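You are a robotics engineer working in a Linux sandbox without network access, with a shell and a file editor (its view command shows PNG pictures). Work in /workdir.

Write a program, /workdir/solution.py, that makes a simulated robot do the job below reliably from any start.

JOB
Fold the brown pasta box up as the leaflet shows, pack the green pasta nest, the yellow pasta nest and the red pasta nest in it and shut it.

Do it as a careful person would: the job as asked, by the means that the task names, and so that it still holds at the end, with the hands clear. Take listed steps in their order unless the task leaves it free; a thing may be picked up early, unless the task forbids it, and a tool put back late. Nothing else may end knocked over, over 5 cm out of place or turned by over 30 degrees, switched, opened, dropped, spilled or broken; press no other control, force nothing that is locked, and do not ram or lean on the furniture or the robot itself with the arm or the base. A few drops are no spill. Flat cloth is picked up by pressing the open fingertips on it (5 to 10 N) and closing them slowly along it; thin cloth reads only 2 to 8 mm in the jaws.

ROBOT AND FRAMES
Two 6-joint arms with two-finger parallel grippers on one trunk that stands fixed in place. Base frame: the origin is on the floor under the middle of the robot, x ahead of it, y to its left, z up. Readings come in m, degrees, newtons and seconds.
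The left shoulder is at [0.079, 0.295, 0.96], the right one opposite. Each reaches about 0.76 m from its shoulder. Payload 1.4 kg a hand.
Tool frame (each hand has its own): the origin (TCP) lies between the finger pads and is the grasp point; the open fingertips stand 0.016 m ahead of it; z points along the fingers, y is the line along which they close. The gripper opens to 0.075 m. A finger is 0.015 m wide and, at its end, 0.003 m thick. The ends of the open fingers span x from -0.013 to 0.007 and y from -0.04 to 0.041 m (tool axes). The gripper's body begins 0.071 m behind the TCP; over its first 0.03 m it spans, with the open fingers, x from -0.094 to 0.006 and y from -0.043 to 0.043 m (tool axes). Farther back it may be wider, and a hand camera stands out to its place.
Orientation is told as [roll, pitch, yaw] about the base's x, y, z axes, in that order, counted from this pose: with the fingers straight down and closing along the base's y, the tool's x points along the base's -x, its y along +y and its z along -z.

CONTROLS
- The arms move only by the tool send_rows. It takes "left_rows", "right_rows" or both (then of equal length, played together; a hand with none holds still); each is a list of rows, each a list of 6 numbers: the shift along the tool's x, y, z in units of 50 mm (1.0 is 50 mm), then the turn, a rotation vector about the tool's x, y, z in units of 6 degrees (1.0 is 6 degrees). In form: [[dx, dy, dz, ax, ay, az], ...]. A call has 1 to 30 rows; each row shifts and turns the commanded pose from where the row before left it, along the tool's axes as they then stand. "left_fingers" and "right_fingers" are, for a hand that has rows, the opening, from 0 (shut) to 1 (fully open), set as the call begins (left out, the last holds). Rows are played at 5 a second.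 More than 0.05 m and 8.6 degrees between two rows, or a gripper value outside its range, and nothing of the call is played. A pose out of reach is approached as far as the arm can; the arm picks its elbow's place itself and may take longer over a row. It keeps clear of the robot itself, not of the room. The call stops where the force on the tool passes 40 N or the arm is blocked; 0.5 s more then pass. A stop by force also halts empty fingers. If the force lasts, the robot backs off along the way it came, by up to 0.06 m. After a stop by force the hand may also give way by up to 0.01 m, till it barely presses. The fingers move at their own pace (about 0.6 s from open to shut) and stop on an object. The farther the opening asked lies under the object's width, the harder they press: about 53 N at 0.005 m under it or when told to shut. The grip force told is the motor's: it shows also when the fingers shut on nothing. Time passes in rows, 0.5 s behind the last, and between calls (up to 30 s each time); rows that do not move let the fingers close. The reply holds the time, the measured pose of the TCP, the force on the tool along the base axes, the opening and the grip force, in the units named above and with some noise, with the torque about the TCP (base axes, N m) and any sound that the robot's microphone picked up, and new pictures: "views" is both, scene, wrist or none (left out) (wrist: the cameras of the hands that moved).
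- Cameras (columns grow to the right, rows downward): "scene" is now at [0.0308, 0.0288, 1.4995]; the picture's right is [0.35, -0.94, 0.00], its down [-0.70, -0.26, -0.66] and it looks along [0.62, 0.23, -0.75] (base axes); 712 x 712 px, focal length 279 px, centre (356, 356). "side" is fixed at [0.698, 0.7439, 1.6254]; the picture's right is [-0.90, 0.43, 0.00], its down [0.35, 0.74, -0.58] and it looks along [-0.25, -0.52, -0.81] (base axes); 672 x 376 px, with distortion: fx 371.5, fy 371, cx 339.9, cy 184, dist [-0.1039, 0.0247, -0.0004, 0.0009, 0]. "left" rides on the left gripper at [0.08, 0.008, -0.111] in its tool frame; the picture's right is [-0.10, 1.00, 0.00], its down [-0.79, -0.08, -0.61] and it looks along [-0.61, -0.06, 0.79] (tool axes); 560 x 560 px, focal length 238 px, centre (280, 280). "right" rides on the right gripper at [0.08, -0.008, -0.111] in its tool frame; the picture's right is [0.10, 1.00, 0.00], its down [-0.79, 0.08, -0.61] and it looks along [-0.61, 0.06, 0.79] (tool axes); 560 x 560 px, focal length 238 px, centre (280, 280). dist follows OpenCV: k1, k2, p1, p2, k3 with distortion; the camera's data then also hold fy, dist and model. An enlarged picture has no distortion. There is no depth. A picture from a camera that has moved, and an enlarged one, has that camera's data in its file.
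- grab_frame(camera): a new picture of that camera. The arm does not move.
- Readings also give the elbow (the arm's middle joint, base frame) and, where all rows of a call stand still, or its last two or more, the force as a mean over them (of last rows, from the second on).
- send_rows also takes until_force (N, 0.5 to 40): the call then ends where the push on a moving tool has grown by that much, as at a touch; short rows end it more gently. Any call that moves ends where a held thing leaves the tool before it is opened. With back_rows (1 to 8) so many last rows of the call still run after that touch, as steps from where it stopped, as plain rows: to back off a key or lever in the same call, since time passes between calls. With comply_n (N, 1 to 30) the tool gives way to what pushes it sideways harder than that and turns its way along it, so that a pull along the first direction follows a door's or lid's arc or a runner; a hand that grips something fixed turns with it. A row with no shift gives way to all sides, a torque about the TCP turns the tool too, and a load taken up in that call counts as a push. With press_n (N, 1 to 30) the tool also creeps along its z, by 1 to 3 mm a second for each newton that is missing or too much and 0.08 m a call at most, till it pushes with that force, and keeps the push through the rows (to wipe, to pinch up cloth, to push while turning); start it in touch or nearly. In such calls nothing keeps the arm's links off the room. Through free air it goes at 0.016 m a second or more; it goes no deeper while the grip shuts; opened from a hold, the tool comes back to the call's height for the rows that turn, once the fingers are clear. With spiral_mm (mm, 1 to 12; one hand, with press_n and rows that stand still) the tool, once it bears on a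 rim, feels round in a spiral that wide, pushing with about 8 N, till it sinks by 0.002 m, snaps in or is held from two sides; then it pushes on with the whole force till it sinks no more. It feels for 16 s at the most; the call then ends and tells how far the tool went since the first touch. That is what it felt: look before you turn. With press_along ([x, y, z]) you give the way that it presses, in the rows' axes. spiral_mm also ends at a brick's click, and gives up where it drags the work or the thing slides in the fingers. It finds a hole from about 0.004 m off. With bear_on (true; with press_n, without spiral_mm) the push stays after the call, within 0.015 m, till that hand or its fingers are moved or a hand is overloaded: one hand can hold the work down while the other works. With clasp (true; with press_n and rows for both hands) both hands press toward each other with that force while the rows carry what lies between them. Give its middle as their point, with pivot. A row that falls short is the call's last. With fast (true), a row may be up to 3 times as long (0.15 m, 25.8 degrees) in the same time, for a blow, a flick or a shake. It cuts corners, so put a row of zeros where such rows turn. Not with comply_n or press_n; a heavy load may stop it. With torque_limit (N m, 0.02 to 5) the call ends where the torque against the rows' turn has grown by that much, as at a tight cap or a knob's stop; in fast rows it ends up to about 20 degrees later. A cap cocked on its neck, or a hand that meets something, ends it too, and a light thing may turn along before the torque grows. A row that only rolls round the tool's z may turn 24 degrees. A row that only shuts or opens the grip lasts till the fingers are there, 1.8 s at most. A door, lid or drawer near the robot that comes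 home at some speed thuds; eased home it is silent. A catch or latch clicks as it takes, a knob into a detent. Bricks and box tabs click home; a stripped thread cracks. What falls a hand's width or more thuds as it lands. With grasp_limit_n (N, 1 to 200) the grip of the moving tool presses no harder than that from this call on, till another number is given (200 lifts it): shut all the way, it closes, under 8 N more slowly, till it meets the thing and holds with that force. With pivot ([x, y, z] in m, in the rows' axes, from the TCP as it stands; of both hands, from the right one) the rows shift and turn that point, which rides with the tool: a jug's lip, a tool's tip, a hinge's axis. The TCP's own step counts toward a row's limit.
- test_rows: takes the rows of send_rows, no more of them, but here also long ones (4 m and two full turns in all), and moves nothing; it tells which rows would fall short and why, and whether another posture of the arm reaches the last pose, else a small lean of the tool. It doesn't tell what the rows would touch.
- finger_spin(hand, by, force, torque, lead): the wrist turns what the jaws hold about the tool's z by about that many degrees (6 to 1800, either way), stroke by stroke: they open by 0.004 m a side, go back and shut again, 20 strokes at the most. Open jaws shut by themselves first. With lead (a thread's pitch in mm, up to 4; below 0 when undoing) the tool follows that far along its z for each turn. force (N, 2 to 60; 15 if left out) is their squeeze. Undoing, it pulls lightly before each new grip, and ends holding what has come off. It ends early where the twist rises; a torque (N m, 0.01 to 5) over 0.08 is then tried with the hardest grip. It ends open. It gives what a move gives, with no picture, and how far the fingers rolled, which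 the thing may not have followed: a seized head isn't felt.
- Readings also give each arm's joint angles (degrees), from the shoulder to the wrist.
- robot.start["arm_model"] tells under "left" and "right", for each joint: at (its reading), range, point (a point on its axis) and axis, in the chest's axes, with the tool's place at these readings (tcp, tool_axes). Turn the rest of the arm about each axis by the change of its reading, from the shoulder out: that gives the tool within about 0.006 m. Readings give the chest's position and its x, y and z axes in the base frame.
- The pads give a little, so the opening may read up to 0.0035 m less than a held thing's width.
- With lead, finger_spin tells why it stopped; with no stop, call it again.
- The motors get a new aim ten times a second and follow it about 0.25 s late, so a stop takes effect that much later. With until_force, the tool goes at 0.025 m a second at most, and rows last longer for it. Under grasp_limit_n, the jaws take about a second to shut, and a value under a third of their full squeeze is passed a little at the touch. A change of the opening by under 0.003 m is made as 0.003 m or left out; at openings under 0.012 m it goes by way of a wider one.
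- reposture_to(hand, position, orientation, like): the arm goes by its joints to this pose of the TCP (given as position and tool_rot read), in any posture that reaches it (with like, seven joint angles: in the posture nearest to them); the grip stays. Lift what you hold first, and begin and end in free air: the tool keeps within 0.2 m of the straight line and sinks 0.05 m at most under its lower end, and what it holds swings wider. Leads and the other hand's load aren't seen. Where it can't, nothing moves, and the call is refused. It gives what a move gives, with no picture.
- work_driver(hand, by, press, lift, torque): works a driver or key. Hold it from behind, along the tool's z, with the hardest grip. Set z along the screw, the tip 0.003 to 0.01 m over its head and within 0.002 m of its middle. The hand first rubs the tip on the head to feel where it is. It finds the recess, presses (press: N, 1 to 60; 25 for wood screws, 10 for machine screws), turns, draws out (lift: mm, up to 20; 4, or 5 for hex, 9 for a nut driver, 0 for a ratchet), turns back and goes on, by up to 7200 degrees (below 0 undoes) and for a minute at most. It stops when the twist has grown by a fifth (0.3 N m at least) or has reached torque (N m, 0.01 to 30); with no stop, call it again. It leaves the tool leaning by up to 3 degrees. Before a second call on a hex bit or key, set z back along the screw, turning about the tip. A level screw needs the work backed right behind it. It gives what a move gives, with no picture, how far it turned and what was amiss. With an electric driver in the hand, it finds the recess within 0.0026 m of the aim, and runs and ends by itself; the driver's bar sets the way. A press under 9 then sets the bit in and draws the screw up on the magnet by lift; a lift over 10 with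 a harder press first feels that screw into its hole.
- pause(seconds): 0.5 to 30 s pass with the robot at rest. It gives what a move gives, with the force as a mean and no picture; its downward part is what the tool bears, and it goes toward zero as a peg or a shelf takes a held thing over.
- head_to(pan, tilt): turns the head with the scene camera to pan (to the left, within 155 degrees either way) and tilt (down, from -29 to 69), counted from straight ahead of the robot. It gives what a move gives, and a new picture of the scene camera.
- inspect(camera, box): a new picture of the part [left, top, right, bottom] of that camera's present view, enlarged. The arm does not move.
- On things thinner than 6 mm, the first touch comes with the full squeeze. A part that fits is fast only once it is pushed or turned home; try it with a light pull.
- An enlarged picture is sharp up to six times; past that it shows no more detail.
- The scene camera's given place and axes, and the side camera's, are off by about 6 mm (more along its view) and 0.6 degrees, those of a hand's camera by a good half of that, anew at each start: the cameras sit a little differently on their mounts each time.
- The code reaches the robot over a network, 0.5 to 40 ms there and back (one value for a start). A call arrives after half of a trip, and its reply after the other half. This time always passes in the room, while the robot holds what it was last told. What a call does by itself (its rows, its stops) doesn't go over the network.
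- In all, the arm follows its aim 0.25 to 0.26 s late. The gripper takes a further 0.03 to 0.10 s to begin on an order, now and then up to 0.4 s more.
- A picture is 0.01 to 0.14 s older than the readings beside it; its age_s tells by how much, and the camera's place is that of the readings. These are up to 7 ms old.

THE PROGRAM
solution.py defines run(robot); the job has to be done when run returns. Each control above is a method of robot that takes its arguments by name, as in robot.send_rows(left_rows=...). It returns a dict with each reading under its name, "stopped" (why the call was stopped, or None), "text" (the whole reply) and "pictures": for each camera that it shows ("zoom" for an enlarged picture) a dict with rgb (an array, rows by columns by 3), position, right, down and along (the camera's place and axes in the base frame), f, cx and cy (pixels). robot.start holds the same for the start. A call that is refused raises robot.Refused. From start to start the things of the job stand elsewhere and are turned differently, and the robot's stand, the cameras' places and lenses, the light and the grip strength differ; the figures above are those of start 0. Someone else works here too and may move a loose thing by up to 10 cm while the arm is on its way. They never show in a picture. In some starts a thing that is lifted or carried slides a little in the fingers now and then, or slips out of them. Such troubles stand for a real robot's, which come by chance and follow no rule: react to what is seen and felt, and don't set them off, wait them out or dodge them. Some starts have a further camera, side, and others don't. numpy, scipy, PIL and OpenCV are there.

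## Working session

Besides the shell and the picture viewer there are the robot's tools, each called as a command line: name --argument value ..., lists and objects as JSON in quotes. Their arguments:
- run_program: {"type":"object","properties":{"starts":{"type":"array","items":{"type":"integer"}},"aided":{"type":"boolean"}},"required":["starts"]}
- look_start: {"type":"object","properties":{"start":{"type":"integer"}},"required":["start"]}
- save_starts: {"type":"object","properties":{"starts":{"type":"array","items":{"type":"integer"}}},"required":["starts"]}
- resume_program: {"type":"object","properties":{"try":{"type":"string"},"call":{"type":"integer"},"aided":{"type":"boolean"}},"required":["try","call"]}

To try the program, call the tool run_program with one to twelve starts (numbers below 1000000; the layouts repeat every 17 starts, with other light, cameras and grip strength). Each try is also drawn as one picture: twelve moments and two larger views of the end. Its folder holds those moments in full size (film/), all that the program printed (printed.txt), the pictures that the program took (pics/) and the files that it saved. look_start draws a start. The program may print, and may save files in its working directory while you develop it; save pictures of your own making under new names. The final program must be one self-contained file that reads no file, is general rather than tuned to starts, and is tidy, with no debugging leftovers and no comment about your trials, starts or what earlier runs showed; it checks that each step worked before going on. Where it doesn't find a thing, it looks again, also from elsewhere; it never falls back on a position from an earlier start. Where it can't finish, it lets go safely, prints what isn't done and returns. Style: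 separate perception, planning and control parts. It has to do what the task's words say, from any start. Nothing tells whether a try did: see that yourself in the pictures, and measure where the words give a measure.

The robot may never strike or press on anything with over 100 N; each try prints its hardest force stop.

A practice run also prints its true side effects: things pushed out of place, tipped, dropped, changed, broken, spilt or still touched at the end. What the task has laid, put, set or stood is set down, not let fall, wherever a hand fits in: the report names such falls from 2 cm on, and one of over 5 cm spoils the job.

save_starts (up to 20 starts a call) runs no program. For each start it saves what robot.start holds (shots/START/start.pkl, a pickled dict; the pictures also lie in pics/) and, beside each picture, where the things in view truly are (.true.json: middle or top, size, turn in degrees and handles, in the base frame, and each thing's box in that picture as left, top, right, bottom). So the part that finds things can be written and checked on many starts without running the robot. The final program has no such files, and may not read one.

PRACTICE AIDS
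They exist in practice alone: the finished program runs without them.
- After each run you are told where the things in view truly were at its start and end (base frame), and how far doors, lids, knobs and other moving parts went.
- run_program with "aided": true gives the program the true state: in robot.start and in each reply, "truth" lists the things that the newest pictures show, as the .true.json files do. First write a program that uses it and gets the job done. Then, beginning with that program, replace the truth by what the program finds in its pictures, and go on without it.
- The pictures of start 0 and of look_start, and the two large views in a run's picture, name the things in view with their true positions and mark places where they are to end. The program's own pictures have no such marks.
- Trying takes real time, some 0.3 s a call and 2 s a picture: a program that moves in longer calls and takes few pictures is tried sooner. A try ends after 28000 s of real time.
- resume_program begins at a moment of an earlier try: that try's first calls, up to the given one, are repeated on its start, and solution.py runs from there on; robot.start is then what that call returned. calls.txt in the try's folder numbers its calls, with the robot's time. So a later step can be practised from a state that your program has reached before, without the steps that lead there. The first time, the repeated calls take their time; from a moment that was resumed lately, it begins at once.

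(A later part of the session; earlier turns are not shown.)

```bash
cd /workdir && cat src/a_math.py src/b_shapes.py src/c_arm.py
```

```text
"""Folds a pasta box from its flat blank, packs three pasta nests in it and shuts it.

Lengths are in mm, angles in degrees (joint angles in radians) and forces in N.
"""
import itertools

import cv2
import numpy as np
from scipy.ndimage import gaussian_filter1d
from scipy.optimize import least_squares
from scipy.spatial.distance import cdist
from scipy.spatial.transform import Rotation

HANDS = ('left', 'right')
X, Y, Z = np.eye(3)


class Trouble(Exception):
    """A step of the job can't be done."""


# ======================================================================================
# Geometry
# ======================================================================================

def sind(angle):
    return np.sin(np.radians(angle))


def cosd(angle):
    return np.cos(np.radians(angle))


def unit(v):
    v = np.asarray(v, float)
    return v / (np.linalg.norm(v, axis=-1, keepdims=True) + 1e-12)


def dot(a, b):
    return (a * b).sum(-1)


def turn(axis, degrees):
    """Rotation matrices about one axis."""
    x, y, z = unit(axis)
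    k = np.array([[0, -z, y], [z, 0, -x], [-y, x, 0]])
    a = np.radians(degrees)[..., None, None]
    return np.eye(3) + np.sin(a) * k + (1 - np.cos(a)) * (k @ k)


def rotate(rotation, v):
    return (rotation @ np.asarray(v, float)[..., None])[..., 0]


def pose(position=(0, 0, 0), rotation=np.eye(3)):
    position = np.asarray(position, float)
    out = np.zeros(np.broadcast_shapes(position.shape[:-1], rotation.shape[:-2]) + (4, 4))
    out[..., :3, :3], out[..., :3, 3], out[..., 3, 3] = rotation, position, 1
    return out


def inverse(frame):
    back = np.swapaxes(frame[..., :3, :3], -1, -2)
    return pose(-rotate(back, frame[..., :3, 3]), back)


def place(frame, points):
    """Points (n, 3), or one point, carried by each of the frames."""
    points = np.asarray(points, float)
    if points.ndim == 1:
        return rotate(frame[..., :3, :3], points) + frame[..., :3, 3]
    return points @ np.swapaxes(frame[..., :3, :3], -1, -2) + frame[..., None, :3, 3]


def swing(point, axis, degrees):
    """The motion of turning about a line."""
    rotation = turn(axis, degrees)
    return pose(point - rotate(rotation, point), rotation)


def twist(v):
    """The pose for a shift and a rotation vector (radians)."""
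    return pose(v[:3], Rotation.from_rotvec(v[3:6]).as_matrix())


def untwist(frame):
    return np.concatenate([frame[..., :3, 3], Rotation.from_matrix(frame[..., :3, :3]).as_rotvec()], -1)


def between(a, b, share):
    step = untwist(inverse(a) @ b)
    return a @ twist(step * share)


def resample(wanted, given, rows):
    return np.stack([np.interp(wanted, given, column) for column in np.transpose(rows)], -1)


def nearest_rotation(matrix):
    u, _, v = np.linalg.svd(matrix)
    return u @ v


def angle_about(axis, a, b):
    """Signed angle (radians) from a to b, seen along the axis."""
    return np.arctan2(dot(np.cross(a, b), axis), dot(a, b) - dot(a, axis) * dot(b, axis))


def pointing(z, x):
    """The rotation whose z axis is z and whose x axis is as near to x as it can be."""
    z = unit(z)
    x = unit(x - z * dot(z, np.asarray(x, float))[..., None])
    return np.stack([x, np.cross(z, x), z], -1)


def held_at(point, rotation, spot):
    """The tool pose that has its spot (tool frame) at the point."""
    return pose(point - rotate(rotation, spot), rotation)


# ======================================================================================
# Model of the box
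# ======================================================================================
# The box's frame has its origin under the middle of the base, +y toward the lid and +z up.

CARD = 2.6
WALL = 48.0


class Block:
    """A convex outline (anticlockwise), drawn out from one height to another, at a pose."""

    def __init__(self, frame, outline, low, high):
        self.frame, self.outline, self.low, self.high = frame, np.array(outline, float), low, high
        along = unit(np.roll(self.outline, -1, 0) - self.outline)
        self.normals = along[:, ::-1] * [1, -1]

    def distance(self, points):
        local = (points - self.frame[:3, 3]) @ self.frame[:3, :3]
        across = (local[..., :2] @ self.normals.T - dot(self.outline, self.normals)).max(-1)
        upward = np.maximum(self.low - local[..., 2], local[..., 2] - self.high)
        return np.hypot(np.maximum(across, 0), np.maximum(upward, 0)) + np.minimum(np.maximum(across, upward), 0)

    def hides(self, eye, points):
        """Which of the points the block hides from the eye."""
        eye = place(inverse(self.frame), eye)
        rays = place(inverse(self.frame), points) - eye
        normals = np.vstack([np.c_[self.normals, np.zeros(len(self.normals))], Z, -Z])
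        room = np.r_[dot(self.outline, self.normals), self.high, -self.low] - normals @ eye
        rate = rays @ normals.T
        share = room / np.where(np.abs(rate) < 1e-9, 1e-9, rate)
        enter = np.where(rate < 0, share, 0).max(1)
        return np.maximum(enter, 0) < np.minimum(np.where(rate >= 0, share, 1).min(1), 1)


def rectangle(left, right, near, far):
    return [(left, near), (right, near), (right, far), (left, far)]


class Panel:
    """A panel of the flat blank: what it hangs on, its crease, the way it sticks out and its outline."""

    def __init__(self, parent, crease, outward, outline):
        self.parent, self.outline = parent, np.array(outline, float)
        self.crease, self.outward = np.array([*crease, CARD / 2]), np.array([*outward, 0.0])
        self.axis = np.cross(self.outward, Z)
        self.length = ((self.outline - crease) @ outward).max()

    def mirrored(self):
        flip = np.array([-1, 1])
        return Panel(self.parent.replace('right', 'left'), self.crease[:2] * flip, self.outward[:2] * flip,
                     self.outline[::-1] * flip)


def _panels():
    right = {
        'right side': Panel('base', (91.5, 0), (1, 0), rectangle(91.5, 139.5, -73.6, 73.6)),
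        'right front ear': Panel('right side', (116, -73.2), (0, -1), [
            (94.5, -73.2), (94.5, -133.5), (127.5, -133.5), (137.5, -113.5), (137.5, -73.2)]),
        'right back ear': Panel('right side', (116, 73.2), (0, 1), [
            (94.5, 73.2), (137.5, 73.2), (137.5, 109.6), (127.5, 129.6), (94.5, 129.6)]),
        'right wing': Panel('lid', (87, 196.5), (1, 0), [
            (87, 131.5), (97, 136), (103, 140), (115, 156), (126.3, 176), (126.3, 247.5), (87, 262)])}
    return {
        'base': Panel(None, (0, 0), (0, 1), rectangle(-91.5, 91.5, -76.5, 76.5)),
        'front wall': Panel('base', (0, -76.5), (0, -1), rectangle(-92.3, 92.3, -124.5, -76.5)),
        'wall top': Panel('front wall', (0, -124.5), (0, -1), rectangle(-88.3, 88.3, -131.1, -124.5)),
        'inner wall': Panel('wall top', (0, -131.1), (0, -1), [(-85.6, -178), (85.6, -178), (88.3, -131.1), (-88.3, -131.1)]),
        'back wall': Panel('base', (0, 76.5), (0, 1), rectangle(-91.5, 91.5, 76.5, 124.7)),
        'lid': Panel('back wall', (0, 124.7), (0, 1), rectangle(-87, 87, 124.7, 267.7)),
        'flap': Panel('lid', (0, 267.7), (0, 1), [(-81.4, 267.7), (81.4, 267.7), (69.7, 308.5), (-69.7, 308.5)]),
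        **right, **{name.replace('right', 'left'): panel.mirrored() for name, panel in right.items()}}


PANELS = _panels()


class Box:
    """Where the box is and how far each of its creases is folded."""

    def __init__(self, frame, angles=None):
        self.frame = frame
        self.angles = {name: 0.0 for name in PANELS} | (angles or {})

    def folded(self, angles):
        return Box(self.frame, self.angles | angles)

    def at(self, frame):
        return Box(frame, self.angles)

    def panel(self, name):
        """What carries a panel's points from the flat blank to their place in the room."""
        panel = PANELS[name]
        if panel.parent is None:
            return self.frame
        return self.panel(panel.parent) @ swing(panel.crease, panel.axis, self.angles[name])

    def blocks(self):
        return {name: Block(self.panel(name), panel.outline, 0, CARD) for name, panel in PANELS.items()}


# ======================================================================================
# Shape of the robot
# ======================================================================================

PLATFORM = Block(np.eye(4), rectangle(-72, 160, -415, 415), 820, 900)
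TIP = 16.0


def _balls(first, last, count, radius):
    return np.c_[np.linspace(first, last, count), np.full(count, radius)]


def _finger():
    """Balls (x, y, z, radius) that fill a finger whose pad lies at y = 0."""
    rows = []
    for z in (14.7, 11, 7, 2, -4, -10, -17, -24, -32, -40, -48):
        radius = np.interp(z, [-45, -8, 16], [11, 2.8, 1.25])
        back = np.interp(z, [-42, -34, -22, 7, 16], [-94, -65, -45, -13, -4])
        count = int((6 - back - 2 * radius) / max(5, 1.6 * radius)) + 2
        rows.append(_balls((back + radius, radius, z), (6 - radius, radius, z), count, radius))
    return np.vstack(rows)


FINGER = _finger()
PALM = np.vstack([_balls((x, -29, -70), (x, 29, -70), 4, 15) for x in np.linspace(-80, -8, 5)]
                 + [_balls((-44, 0, -105), (-44, 0, -150), 3, 34), _balls((0, 0, -115), (60, 0, -115), 5, 9),
                    [(82, 0, -113, 25)]])


def hand_balls(gap):
    """Balls that fill the gripper, in the tool's frame."""
    finger = FINGER + [0, gap / 2, 0, 0]
    return np.vstack([finger, finger * [1, -1, 1, 1], PALM])


def rough_hand(gap):
    """A few balls round the gripper, in the tool's frame."""
    half = np.array([(0, 2, 8, 9), (-9, 3, -8, 15), (-17, 6, -32, 23), (-58, 9, -48, 24)]) + [0, gap / 2, 0, 0]
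    half = np.vstack([half, (-70, 20, -70, 30), (-18, 20, -70, 30)])
    return np.vstack([half, half * [1, -1, 1, 1], (-44, 0, -108, 35), (-44, 0, -145, 35), (15, 0, -115, 14), (45, 0, -115, 14),
                      (82, 0, -113, 25)])


def carry(frames, balls):
    centres = place(frames, balls[:, :3])
    return np.concatenate([centres, np.broadcast_to(balls[:, 3:], centres.shape[:-1] + (1,))], -1)


def clearance(balls, blocks):
    """The least distance from the balls (..., n, 4) to any of the blocks."""
    return np.min([(block.distance(balls[..., :3]) - balls[..., 3]).min(-1) for block in blocks], 0)


def apart(a, b):
    """The least distance from the balls a (..., n, 4) to the balls b (k, 4)."""
    distances = cdist(a[..., :3].reshape(-1, 3), b[:, :3]) - b[:, 3]
    return (distances.min(1).reshape(a.shape[:-1]) - a[..., 3]).min(-1)


# ======================================================================================
# Model of an arm
# ======================================================================================

class Chain:
    """The six joints of an arm, as the robot describes them."""

    USED = [0, 1, 3, 4, 5, 6]

    def __init__(self, start, hand):
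        model = start['arm_model'][hand]
        chest = np.array(start['chest position']) * 1000
        self.home = np.radians(model['at'])[self.USED]
        self.low, self.high = np.radians(model['range'])[self.USED].T
        self.points = np.array(model['point'])[self.USED] * 1000 + chest
        self.axes = unit(np.array(model['axis'])[self.USED])
        self.tool = pose(np.array(model['tcp']) * 1000 + chest, nearest_rotation(np.array(model['tool_axes']).T))
        self.wrist = self.points[5] + self.axes[5] * dot(self.points[4] - self.points[5], self.axes[5])

    def links(self, q):
        """How each link has moved from its home pose: (..., 6, 4, 4)."""
        moved, out = np.eye(4), []
        for i in range(6):
            moved = moved @ swing(self.points[i], self.axes[i], np.degrees(q[..., i] - self.home[i]))
            out.append(moved)
        return np.stack(out, -3)

    def forward(self, q):
        return self.links(q)[..., 5, :, :] @ self.tool

    def joints(self, q):
        """A point on each joint's axis, and that axis."""
        links = self.links(q)
        return rotate(links[..., :3, :3], self.points) + links[..., :3, 3], rotate(links[..., :3, :3], self.axes)

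    def balls(self, q):
        """Balls that fill the upper arm, the forearm and the wrist."""
        p, links = self.points, self.links(q)
        outward = unit(p[4] - self.wrist)
        parts = {1: _balls(p[1] + 90 * unit(p[2] - p[1]), p[2], 4, 55), 2: _balls(p[2] + 45 * Z, p[3], 7, 44),
                 3: np.vstack([_balls(p[3], p[3] + 30 * outward, 2, 42), _balls(self.wrist, self.wrist + 62 * outward, 3, 38)])}
        return np.concatenate([carry(links[..., link, :, :], balls) for link, balls in parts.items()], -2)

    def torques(self, q, point, force):
        """The joint torques (N m) that make the tool push with a force at a point."""
        points, axes = self.joints(q)
        return dot(axes, np.cross(point[..., None, :] - points, np.asarray(force)[..., None, :])) / 1000

    def solve(self, tool):
        """Joint angles for tool poses. Beyond reach the elbow comes out past straight."""
        p, a = self.points, self.axes
        moved = tool @ inverse(self.tool)
        normal = a[1]
        wrist = place(moved, self.wrist) - p[0]
        outward = np.cross(normal, Z)
        d0 = angle_about(a[0], outward * np.sign(outward @ (self.wrist - p[0])), wrist)
        back = turn(a[0], -np.degrees(d0))
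        wrist, rest = rotate(back, wrist) + p[0], back @ moved[..., :3, :3]
        aim = rotate(rest, a[5])
        d4 = (np.arcsin(np.clip(aim @ normal, -1, 1)) - np.arcsin(a[5] @ normal)) * np.sign(np.cross(a[4], a[5]) @ normal)
        tilt = turn(a[4], np.degrees(d4))
        pitch = angle_about(normal, rotate(tilt, a[5]), aim)
        lean = turn(normal, np.degrees(pitch))
        d5 = angle_about(a[5], a[4], rotate(np.swapaxes(lean @ tilt, -1, -2) @ rest, a[4]))
        span = wrist - rotate(lean, self.wrist - p[3]) - p[1]
        upper, fore = p[2] - p[1], p[3] - p[2]
        cosine = (dot(span, span) - upper @ upper - fore @ fore) / (2 * np.sqrt((upper @ upper) * (fore @ fore)))
        bend = np.arccos(np.clip(cosine, -1, 1)) - 3 * np.maximum(cosine - 1, 0)
        bent = angle_about(normal, upper, fore)
        d2 = np.sign(bent) * bend - bent
        d1 = angle_about(normal, upper + rotate(turn(normal, np.degrees(d2)), fore), span)
        q = self.home + np.stack([d0, d1, d2, pitch - d1 - d2, d4, d5], -1)
        middle = (self.low + self.high) / 2
        return (q - middle + np.pi) % (2 * np.pi) - np.pi + middle

    def margin(self, q):
        """Degrees left to the nearest joint's end, or to a stretched elbow."""
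        low = np.maximum(self.low, np.radians([-180, -180, 20, -180, -180, -180]))
        return np.degrees(np.minimum(q - low, self.high - q).min(-1))


class Arm:
    """An arm with what is known of how its true pose differs from its readings."""

    STIFFNESS = np.array([310, 300, 300, 20, 18, 12.0])
    REST = np.radians([-50, -30, 108, 74, 90, 0])
    FRICTION = np.array([1.0, 1.5, 1.5, 0.12, 0.1, 0.1])
    GIVE = np.array([1.5, 1.1, 1.0, 7.5, 5.4, 10.0]) / 1000

    def __init__(self, start, hand):
        self.hand = hand
        self.chain = Chain(start, hand)
        self.offsets, self.shift, self.mount = np.zeros(6), np.zeros(3), np.zeros(6)
        self.camera = inverse(self.read_pose(start)) @ camera_pose(start['pictures'][hand])
        self.camera[:3, 3] = 80, 7.5 if hand == 'left' else -7.5, -111

    def read_pose(self, reply):
        rotation = Rotation.from_euler('xyz', reply[self.hand + '_tool_rot'], degrees=True).as_matrix()
        return pose(np.array(reply[self.hand + '_position']) * 1000, rotation * [-1, 1, -1])

    def read_joints(self, reply):
        return self.chain.solve(self.read_pose(reply))

    def sag(self, q):
        """How far the hand's weight bends the wrist beyond what the motors read."""
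        return self.GIVE * self.chain.torques(q, place(self.chain.forward(q), (-40, 0, -110)), (0, 0, -9.0)) * (np.arange(6) > 2)

    def true_joints(self, q, aim=None):
        """The joints' true angles at readings q, with the motors aiming at aim."""
        torque = 0 if aim is None else self.STIFFNESS * (aim - q)
        return q + self.offsets + self.sag(q) - self.GIVE * torque

    def tool(self, q):
        return pose(self.shift) @ self.chain.forward(q)

    def solve(self, tool):
        return self.chain.solve(pose(-self.shift) @ tool)

    def outline(self, q, gap):
        """Balls round the arm and its hand."""
        return np.concatenate([self.chain.balls(q) + [*self.shift, 0], carry(self.tool(q), rough_hand(gap))], -2)

    def aim(self, q, force=(0, 0, 0), spot=(0, 0, 0)):
        """What to tell the motors, so that the joints truly stand at q while the tool's spot pushes with the force."""
        tool = self.chain.forward(q)
        torque = self.chain.torques(q, tool[..., :3, 3] + rotate(tool[..., :3, :3], spot), force)
        return q - self.offsets - self.sag(q) + torque * (1 / self.STIFFNESS + self.GIVE)

    def push(self, q, aim, spot):
        """The force with which the tool's spot pushes, as the motors' lag shows it."""
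        levers = self.chain.torques(q, place(self.chain.forward(q), spot), np.eye(3)).T
        return np.linalg.lstsq(levers / self.FRICTION[:, None], self.STIFFNESS * (aim - q) / self.FRICTION, rcond=None)[0]


def camera_pose(picture):
    return pose(np.array(picture['position']) * 1000, nearest_rotation(np.c_[picture['right'], picture['down'], picture['along']]))
```

```bash
cd /workdir && cat src/e_plan.py src/f_rig.py
```

```text
# ======================================================================================
# Planning: ways for the hands
# ======================================================================================

class Stroke:
    """A way for one hand: its tool poses, and the force that a spot of it exerts at each."""

    def __init__(self, arm, tools, spot, forces, gap, cost=0.0):
        self.arm, self.hand, self.tools, self.spot, self.gap, self.cost = arm, arm.hand, tools, spot, gap, cost
        self.forces = np.broadcast_to(forces, tools.shape[:-2] + (3,))
        self.joints = arm.solve(tools)
        self.points = place(tools, spot)

    def aims(self, load=1.0, shift=(0, 0, 0)):
        return self.arm.aim(self.arm.solve(pose(shift) @ self.tools), self.forces * load, self.spot)

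    def outline(self):
        """Balls round the arm and the hand, both where they are and where the motors aim."""
        some = np.unique(np.linspace(0, len(self.tools) - 1, 5).round().astype(int))
        balls = self.arm.outline(np.vstack([self.joints[some], self.aims()[some]]), self.gap).reshape(-1, 4)
        return balls[np.unique((balls / 14).round(), axis=0, return_index=True)[1]]


class Choices:
    """Many ways to do the same thing: tools (m, n, 4, 4), spots (m, 3), forces (m, n, 3), dislike (m).

    The box is in the given shapes along the way, and the fingers may touch the named panels.
    """

    def __init__(self, tools, spots, forces, gap, dislike, boxes, touched=()):
        self.tools, self.gap, self.boxes, self.touched = tools, gap, boxes, touched
        self.spots = np.broadcast_to(spots, (len(tools), 3))
        self.forces = np.broadcast_to(forces, tools.shape[:2] + (3,))
        self.dislike = np.broadcast_to(dislike, len(tools))


def shortfall(have, least, ample):
    """Nothing where there is ample room, 1 at the least that will do, and endless below that."""
    return np.where(have < least, np.inf, np.maximum((ample - have) / (ample - least), 0) ** 2)


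class Planner:
    """Picks, from the ways to do a thing, those that the arms reach with room to spare."""

    def __init__(self, arms, table):
        self.arms, self.table, self.things = arms, table, []

    def room(self, arm, q, gap):
        """How near the arm comes to the platform or a thing, and all but its fingers to the table."""
        balls = arm.outline(q, gap)
        palm = carry(arm.tool(q), PALM)
        return np.minimum(clearance(balls, [PLATFORM] + self.things), (palm[..., 2] - palm[..., 3]).min(-1) - self.table + 10)

    def box_room(self, tools, gap, box, touched=()):
        """How near the hand comes to the box, but for its fingers and the panels that they are to touch."""
        blocks = box.blocks()
        fingers = carry(tools, hand_balls(gap)[:-len(PALM)])
        room = [clearance(fingers, [block]) + (14 if name in touched else 0) for name, block in blocks.items()]
        return np.minimum(np.min(room, 0), clearance(carry(tools, PALM), blocks.values()) - 3)

    def strokes(self, choices, hand, most=1, beside=None):
        """The best of the choices for a hand, best first, clear of the balls beside."""
        arm, gap = self.arms[hand], choices.gap
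        some = np.unique(np.linspace(0, choices.tools.shape[1] - 1, 7).round().astype(int))
        q = arm.solve(choices.tools[:, some])
        cost = choices.dislike + shortfall(arm.chain.margin(q).min(1), 4, 16)
        cost[np.abs(np.diff(q, axis=1)).max((1, 2), initial=0) > 2] = np.inf
        order = np.argsort(cost)[:np.isfinite(cost).sum()]
        found, size = [], 170 // len(some)
        for first in range(0, len(order), size):
            batch = order[first:first + size]
            limit = sorted(found)[most - 1][0] if len(found) >= most else np.inf
            if cost[batch[0]] >= limit:
                break
            aims = arm.aim(q[batch], choices.forces[batch][:, some], choices.spots[batch][:, None])
            told = arm.outline(aims, gap)
            room = np.minimum(self.room(arm, q[batch], gap), clearance(told, [PLATFORM]))
            total = cost[batch] + shortfall(arm.chain.margin(aims).min(1), 1, 6) + shortfall(room.min(1), 12, 30)
            if beside is not None:
                total += shortfall(np.minimum(apart(arm.outline(q[batch], gap), beside), apart(told, beside) + 6).min(1), 10, 32)
            for step in some:
                left = total < limit
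                if left.any():
                    room = self.box_room(choices.tools[batch[left], step], gap, choices.boxes[step], choices.touched)
                    total[left] += shortfall(room, 1.5, 7) / 2
            found += [(c, i) for c, i in zip(total, batch) if c < limit]
        return [Stroke(arm, choices.tools[i], choices.spots[i], choices.forces[i], gap, c) for c, i in sorted(found)[:most]]

    def single(self, choices, hands=HANDS, beside=None):
        return min((s for hand in hands for s in self.strokes(choices, hand, 1, beside)), key=lambda s: s.cost, default=None)

    def pair(self, holds, works, hands=HANDS):
        """The best strokes for one hand to hold while the other does the works, one after the other."""
        best, plan = np.inf, None
        for hand in hands:
            options = []
            for work in works:
                options.append(self.strokes(work, hand, 24))
                if not options[-1]:
                    break
            if not all(options):
                continue
            for rank in (0, 5, 13, 23):
                seeds = [strokes[min(rank, len(strokes) - 1)] for strokes in options]
                if sum(seed.cost for seed in seeds) >= best - 0.3:
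                    break
                hold = self.single(holds, [other(hand)], np.vstack([seed.outline() for seed in seeds]))
                if hold is not None and hold.cost + sum(seed.cost for seed in seeds) < best:
                    best, plan = hold.cost + sum(seed.cost for seed in seeds), [hold] + seeds
        return plan

    def fits(self, box):
        """Whether the box has room on the table."""
        corners = np.vstack([place(box.panel(name), np.c_[panel.outline, np.zeros(len(panel.outline))]) for name, panel in PANELS.items()])
        return self.free(corners, place(box.frame, np.c_[PANELS['base'].outline, np.zeros(4)]))

    def placing(self, box, ways, good=1.6, turns=(0,)):
        """A place for the box at which the hands can do a step well, and their strokes there."""
        ahead, aside, turned = grid(range(-160, 161, 40), range(-160, 161, 40), turns)
        efforts = np.hypot(ahead, aside) / 200 + np.abs(turned) / 40
        efforts[efforts > 0] += 0.7
        best, found = np.inf, None
        for i in np.argsort(efforts):
            if efforts[i] + good >= best:
                break
            moved = box.at(pose((ahead[i], aside[i], 0)) @ box.frame @ pose(rotation=turn(Z, turned[i])))
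            plan = self.pair(*ways(moved)) if efforts[i] == 0 or self.fits(moved) else None
            if plan and efforts[i] + sum(stroke.cost for stroke in plan) < best:
                best, found = efforts[i] + sum(stroke.cost for stroke in plan), (moved, plan)
        return found

    def route(self, hand, start, goal, gap, box, beside, wide=18):
        """Joint angles that lead from start to goal, clear of everything and of the balls beside."""
        arm = self.arms[hand]

        def room(q):
            tools = arm.tool(q)
            fingers = carry(tools, hand_balls(gap))
            return np.min([self.room(arm, q, gap) - 6, self.box_room(tools, gap, box), apart(arm.outline(q, gap), beside) - 8,
                           (fingers[..., 2] - fingers[..., 3]).min(-1) - self.table, 4 * arm.chain.margin(q)], 0)

        def clear(a, b):
            count = int(np.abs(b - a).max() / 0.04) + 3
            q = np.linspace(a, b, count)
            tips = place(arm.tool(q), (0, 0, TIP))
            need = np.min([least + wide / 60 * np.linalg.norm(tips - end, axis=1) for end, least in ends], 0)
            return np.all(room(q) >= np.minimum(need, wide))

        def raised(q, by):
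            return arm.solve(pose(by) @ arm.tool(q))

        ends = [(place(arm.tool(q), (0, 0, TIP)), min(room(q[None])[0], 10) - 2) for q in (start, goal)]
        if clear(start, goal):
            return np.array([start, goal])
        random = np.random.default_rng(0)
        trees = [[[start]], [[goal]]]
        for attempt in range(120):
            side = attempt % 2
            stem = trees[side][-1 if attempt < 8 else random.integers(len(trees[side]))]
            if attempt < 6:
                q = raised(stem[-1], 40 * Z)
            elif attempt < 8:
                q = np.r_[stem[-1][0], arm.REST[1:]]
            elif random.random() < 0.5:
                q = raised(stem[-1], random.normal(0, 35, 3) + 40 * Z - 30 * arm.tool(stem[-1])[:3, 2])
            else:
                q = stem[-1] + random.uniform(0.2, 1) * (arm.REST - stem[-1]) * (random.random(6) < 0.7)
            if clear(stem[-1], q):
                trees[side].append(stem + [q])
                for branch in sorted(trees[1 - side], key=lambda b: len(b) + np.abs(b[-1] - q).max())[:5]:
                    if clear(q, branch[-1]):
                        way = stem + [q] + branch[::-1]
                        return np.array(way[::-1] if side else way)
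        return self.route(hand, start, goal, gap, box, beside, wide / 2) if wide > 5 else None


def other(hand):
    return HANDS[1 - HANDS.index(hand)]


# ======================================================================================
# Planning: ways to hold and fold card
# ======================================================================================

CORNERS = np.array([(x, y, TIP) for x in (6, -4) for y in (2.5, -2.5)])
KNUCKLES = np.array([(x, y, -12.0) for x in (6, -34) for y in (7, -7)])
DOWN = np.diag([-1.0, 1, -1])
FLAT = ('base', 'back wall', 'lid', 'front wall', 'wall top', 'inner wall')


def grid(*values):
    """Each combination of the values, as one array for each."""
    return [np.array(column, float) for column in zip(*itertools.product(*values))]


def slanted(ahead, lean, tilt, spin):
    """Tool rotations with the fingers down, leant toward ahead, tilted across it and spun from it."""
    across = np.cross(ahead, Z)
    return turn(across, lean) @ turn(ahead, tilt) @ turn(Z, spin) @ pointing(-Z, ahead)


def foremost(rotations, ways):
    """The corner of the shut fingertips that leads in a direction."""
    return CORNERS[np.argmax(rotate(np.swapaxes(rotations, -1, -2), ways) @ CORNERS.T, 1)]


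def pressing(boxes, name, points, force):
    """Ways to hold the box still, with the shut fingertips on a panel that lies flat: points (x, y, dislike)."""
    index, lean, heading, spin = grid(range(len(points)), (5, 17, 29, 40), range(-90, 91, 30), range(-135, 136, 45))
    points = np.array(points, float)[index.astype(int)]
    rotations = turn(Z, heading) @ turn(Y, -lean) @ turn(Z, spin) @ DOWN
    spots = foremost(rotations, -Z)
    tips = place(np.array([box.panel(name) for box in boxes]), np.c_[points[:, :2], np.full(len(points), CARD)])
    tools = held_at(np.swapaxes(tips, 0, 1), rotations[:, None], spots[:, None])
    return Choices(tools, spots, force, 0, points[:, 2] + (lean / 55) ** 2, boxes, FLAT)


def pushing(boxes, name, points, depths, lifts, inward, leans, touched):
    """Ways to fold with the shut fingers against a panel's edge, at points (x, y, dislike) of it.

    The fingertips reach past the edge by depths, and push with lifts across the panel and with inward along it.
    """
    panel = PANELS[name]
    frames = np.array([box.panel(name) for box in boxes])
    outward, across = rotate(frames[:, :3, :3], panel.outward), frames[:, :3, 2]
    ahead = unit(np.cross(rotate(frames[0, :3, :3], panel.axis), Z))
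    index, lean, tilt, spin = grid(range(len(points)), list(leans), range(-36, 37, 12), (-90, -60, -20, 20, 60, 90))
    points = np.array(points, float)[index.astype(int)]
    rotations = slanted(ahead, lean, tilt, spin)
    leant = turn(np.cross(ahead, Z), lean)
    spots = foremost(rotations, rotate(leant, ahead - 0.05 * Z))
    fingers = rotate(leant, -Z)[:, None]
    past = np.where(dot(fingers, across)[..., None] < 0, fingers, -outward) * np.reshape(depths, (-1, 1))
    edges = np.swapaxes(place(frames, np.c_[points[:, :2], np.zeros(len(points))]), 0, 1)
    forces = across * np.reshape(lifts, (-1, 1)) - outward * np.reshape(inward, (-1, 1))
    raised = rotate(rotations, spots - foremost(rotations, -Z))[:, 2]
    dislike = points[:, 2] + np.array([leans[value] for value in lean]) + (tilt / 50) ** 2 + 0.3 * cosd(spin)
    dislike[raised > max(0.7, np.min(depths) / 2)] = np.inf
    return Choices(held_at(edges + past, rotations[:, None], spots[:, None]), spots, forces, 0, dislike, boxes, touched)


def sweeping(boxes, name, point, height, forces, slack):
    """Ways to turn an upright panel, with the shut fingertips low on its outer face.

    Higher up, the fingers may stand out toward the panel by slack at the most.
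    """
    frames = np.array([box.panel(name) for box in boxes])
    across = unit(frames[:, :3, 2] * [1, 1, 0])
    turned = np.degrees(np.unwrap(np.arctan2(across[:, 1], across[:, 0])))
    lean, heading, spin, follow = grid((4, 14, 24), range(-180, 180, 40), range(-180, 180, 20), (0, 0.5, 1))
    spins = spin[:, None] + follow[:, None] * (turned - turned[0])
    rotations = (turn(Z, heading) @ turn(Y, -lean))[:, None] @ turn(Z, spins) @ DOWN
    middle = CORNERS.mean(0)
    ways = rotate(np.swapaxes(rotations, -1, -2), across)
    low = (ways @ (CORNERS - middle).T).max(-1)
    high = (ways @ (KNUCKLES - middle).T).max(-1)
    tips = place(frames, (*point, 0)) - across * np.maximum(low, high)[..., None]
    tips[..., 2] = boxes[0].frame[2, 3] + height + 5 * sind(lean)[:, None]
    dislike = (lean / 45) ** 2 + follow / 8 + shortfall(slack - (high - low).max(1), 0, slack) / 2
    return Choices(held_at(tips, rotations, middle), middle, across * np.reshape(forces, (-1, 1)), 0, dislike, boxes, [name])


def rolling(boxes, name, point, forces, gap):
    """Ways to roll a panel over the top, with the leading fingertip of the open hand on its outer face."""
    frames = np.array([box.panel(name) for box in boxes])
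    ahead = boxes[0].frame[:3, 1]
    along, tilt, spin = grid((-20, 0, 20), range(-36, 37, 9), (-90, 90))
    rotations = slanted(ahead, 0 * tilt, tilt, spin)
    spots = foremost(rotations, -Z)
    spots[:, 1] = np.sign(rotations[:, :, 1] @ ahead) * (gap / 2 + 1.25)
    tips = np.swapaxes(place(frames, np.c_[along, point + 0 * along, -1 + 0 * along]), 0, 1)
    return Choices(held_at(tips, rotations[:, None], spots[:, None]), spots, forces, gap, (tilt / 45) ** 2 + np.abs(along) / 100,
                   boxes, [name, 'wall top'])


def pinching(boxes, name, point, into, tilts, gap):
    """Ways to hold a panel by its faces at a point, with the fingers coming in along into (on the flat blank)."""
    tilt, flip = grid(tilts, (1, -1))
    fingers = rotate(turn(Z, tilt), [*into, 0])
    grips = pose([*point, CARD / 2], pointing(fingers, flip[:, None] * np.cross(fingers, Z)))
    tools = np.array([box.panel(name) for box in boxes]) @ grips[:, None]
    return Choices(tools, np.zeros(3), np.zeros(3), gap, (tilt / 50) ** 2, boxes, [name])


# ======================================================================================
# Control
# ======================================================================================

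FAST, STEADY, SLOW = 35.0, 12.0, 4.0
FULL_GAP = 75.0


class Rig:
    """Moves the arms along paths of motor angles and keeps track of what they were told."""

    def __init__(self, robot, start):
        self.robot, self.reply = robot, robot.start
        self.arms = {hand: Arm(start, hand) for hand in HANDS}
        self.aims = {hand: self.read(hand) for hand in HANDS}

    def read(self, hand):
        return self.arms[hand].read_joints(self.reply)

    def joints(self, hand):
        return self.arms[hand].true_joints(self.read(hand), self.aims[hand])

    def tool(self, hand):
        return self.arms[hand].tool(self.joints(hand))

    def gap(self, hand):
        return self.reply[hand + '_finger_gap'] * 1000

    def push(self, hand, spot):
        return self.arms[hand].push(self.read(hand), self.aims[hand], spot)

    def _rows(self, paths, pace):
        """The hands' aims, in step with each other and about pace mm apart."""
        count = max(len(aims) for aims in paths.values())
        share = np.linspace(0, 1, 4 * count + 21)
        fine, cost = {}, 1e-9
        for hand, aims in paths.items():
            aims = np.vstack([self.aims[hand], aims])
            fine[hand] = resample(share, np.linspace(0, 1, len(aims)), aims)
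            tools = self.arms[hand].chain.forward(fine[hand])
            steps = untwist(inverse(tools[:-1]) @ tools[1:])
            cost = np.maximum(cost, np.linalg.norm(steps[:, :3], axis=1) / pace)
            cost = np.maximum(cost, np.degrees(np.linalg.norm(steps[:, 3:], axis=1)) / min(7.5, 0.5 * pace))
        cost = np.r_[0, np.cumsum(cost)]
        marks = np.linspace(0, cost[-1], int(np.ceil(cost[-1])) + 1)[1:]
        return {hand: resample(marks, cost, aims) for hand, aims in fine.items()}

    def play(self, paths, pace=STEADY, gaps=None, rest=0, **options):
        """Sends each hand in paths along its aims. Tells whether they ran to the end."""
        paths = self._rows({hand: np.atleast_2d(aims) for hand, aims in paths.items()}, pace)
        count = max(len(aims) for aims in paths.values()) + rest
        paths = {hand: aims[np.minimum(np.arange(count), len(aims) - 1)] for hand, aims in paths.items()}
        for first in range(0, count, 30):
            call = dict(options)
            if first + 30 < count:
                call.pop('views', None)
            for hand, aims in paths.items():
                tools = self.arms[hand].chain.forward(np.vstack([self.aims[hand], aims[first:first + 30]]))
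                steps = untwist(inverse(tools[:-1]) @ tools[1:])
                call[hand + '_rows'] = (steps / np.r_[[50] * 3, [np.radians(6)] * 3]).tolist()
                if gaps and hand in gaps:
                    call[hand + '_fingers'] = float(np.clip(gaps[hand] / FULL_GAP, 0, 1))
            self.reply = self.robot.send_rows(**call)
            if self.reply['stopped'] or 'out of reach' in self.reply['text']:
                for hand in (HANDS if self.reply['stopped'] else paths):
                    self.aims[hand] = self.read(hand)
                return False
            for hand, aims in paths.items():
                self.aims[hand] = aims[first:first + 30][-1]
        return True
```

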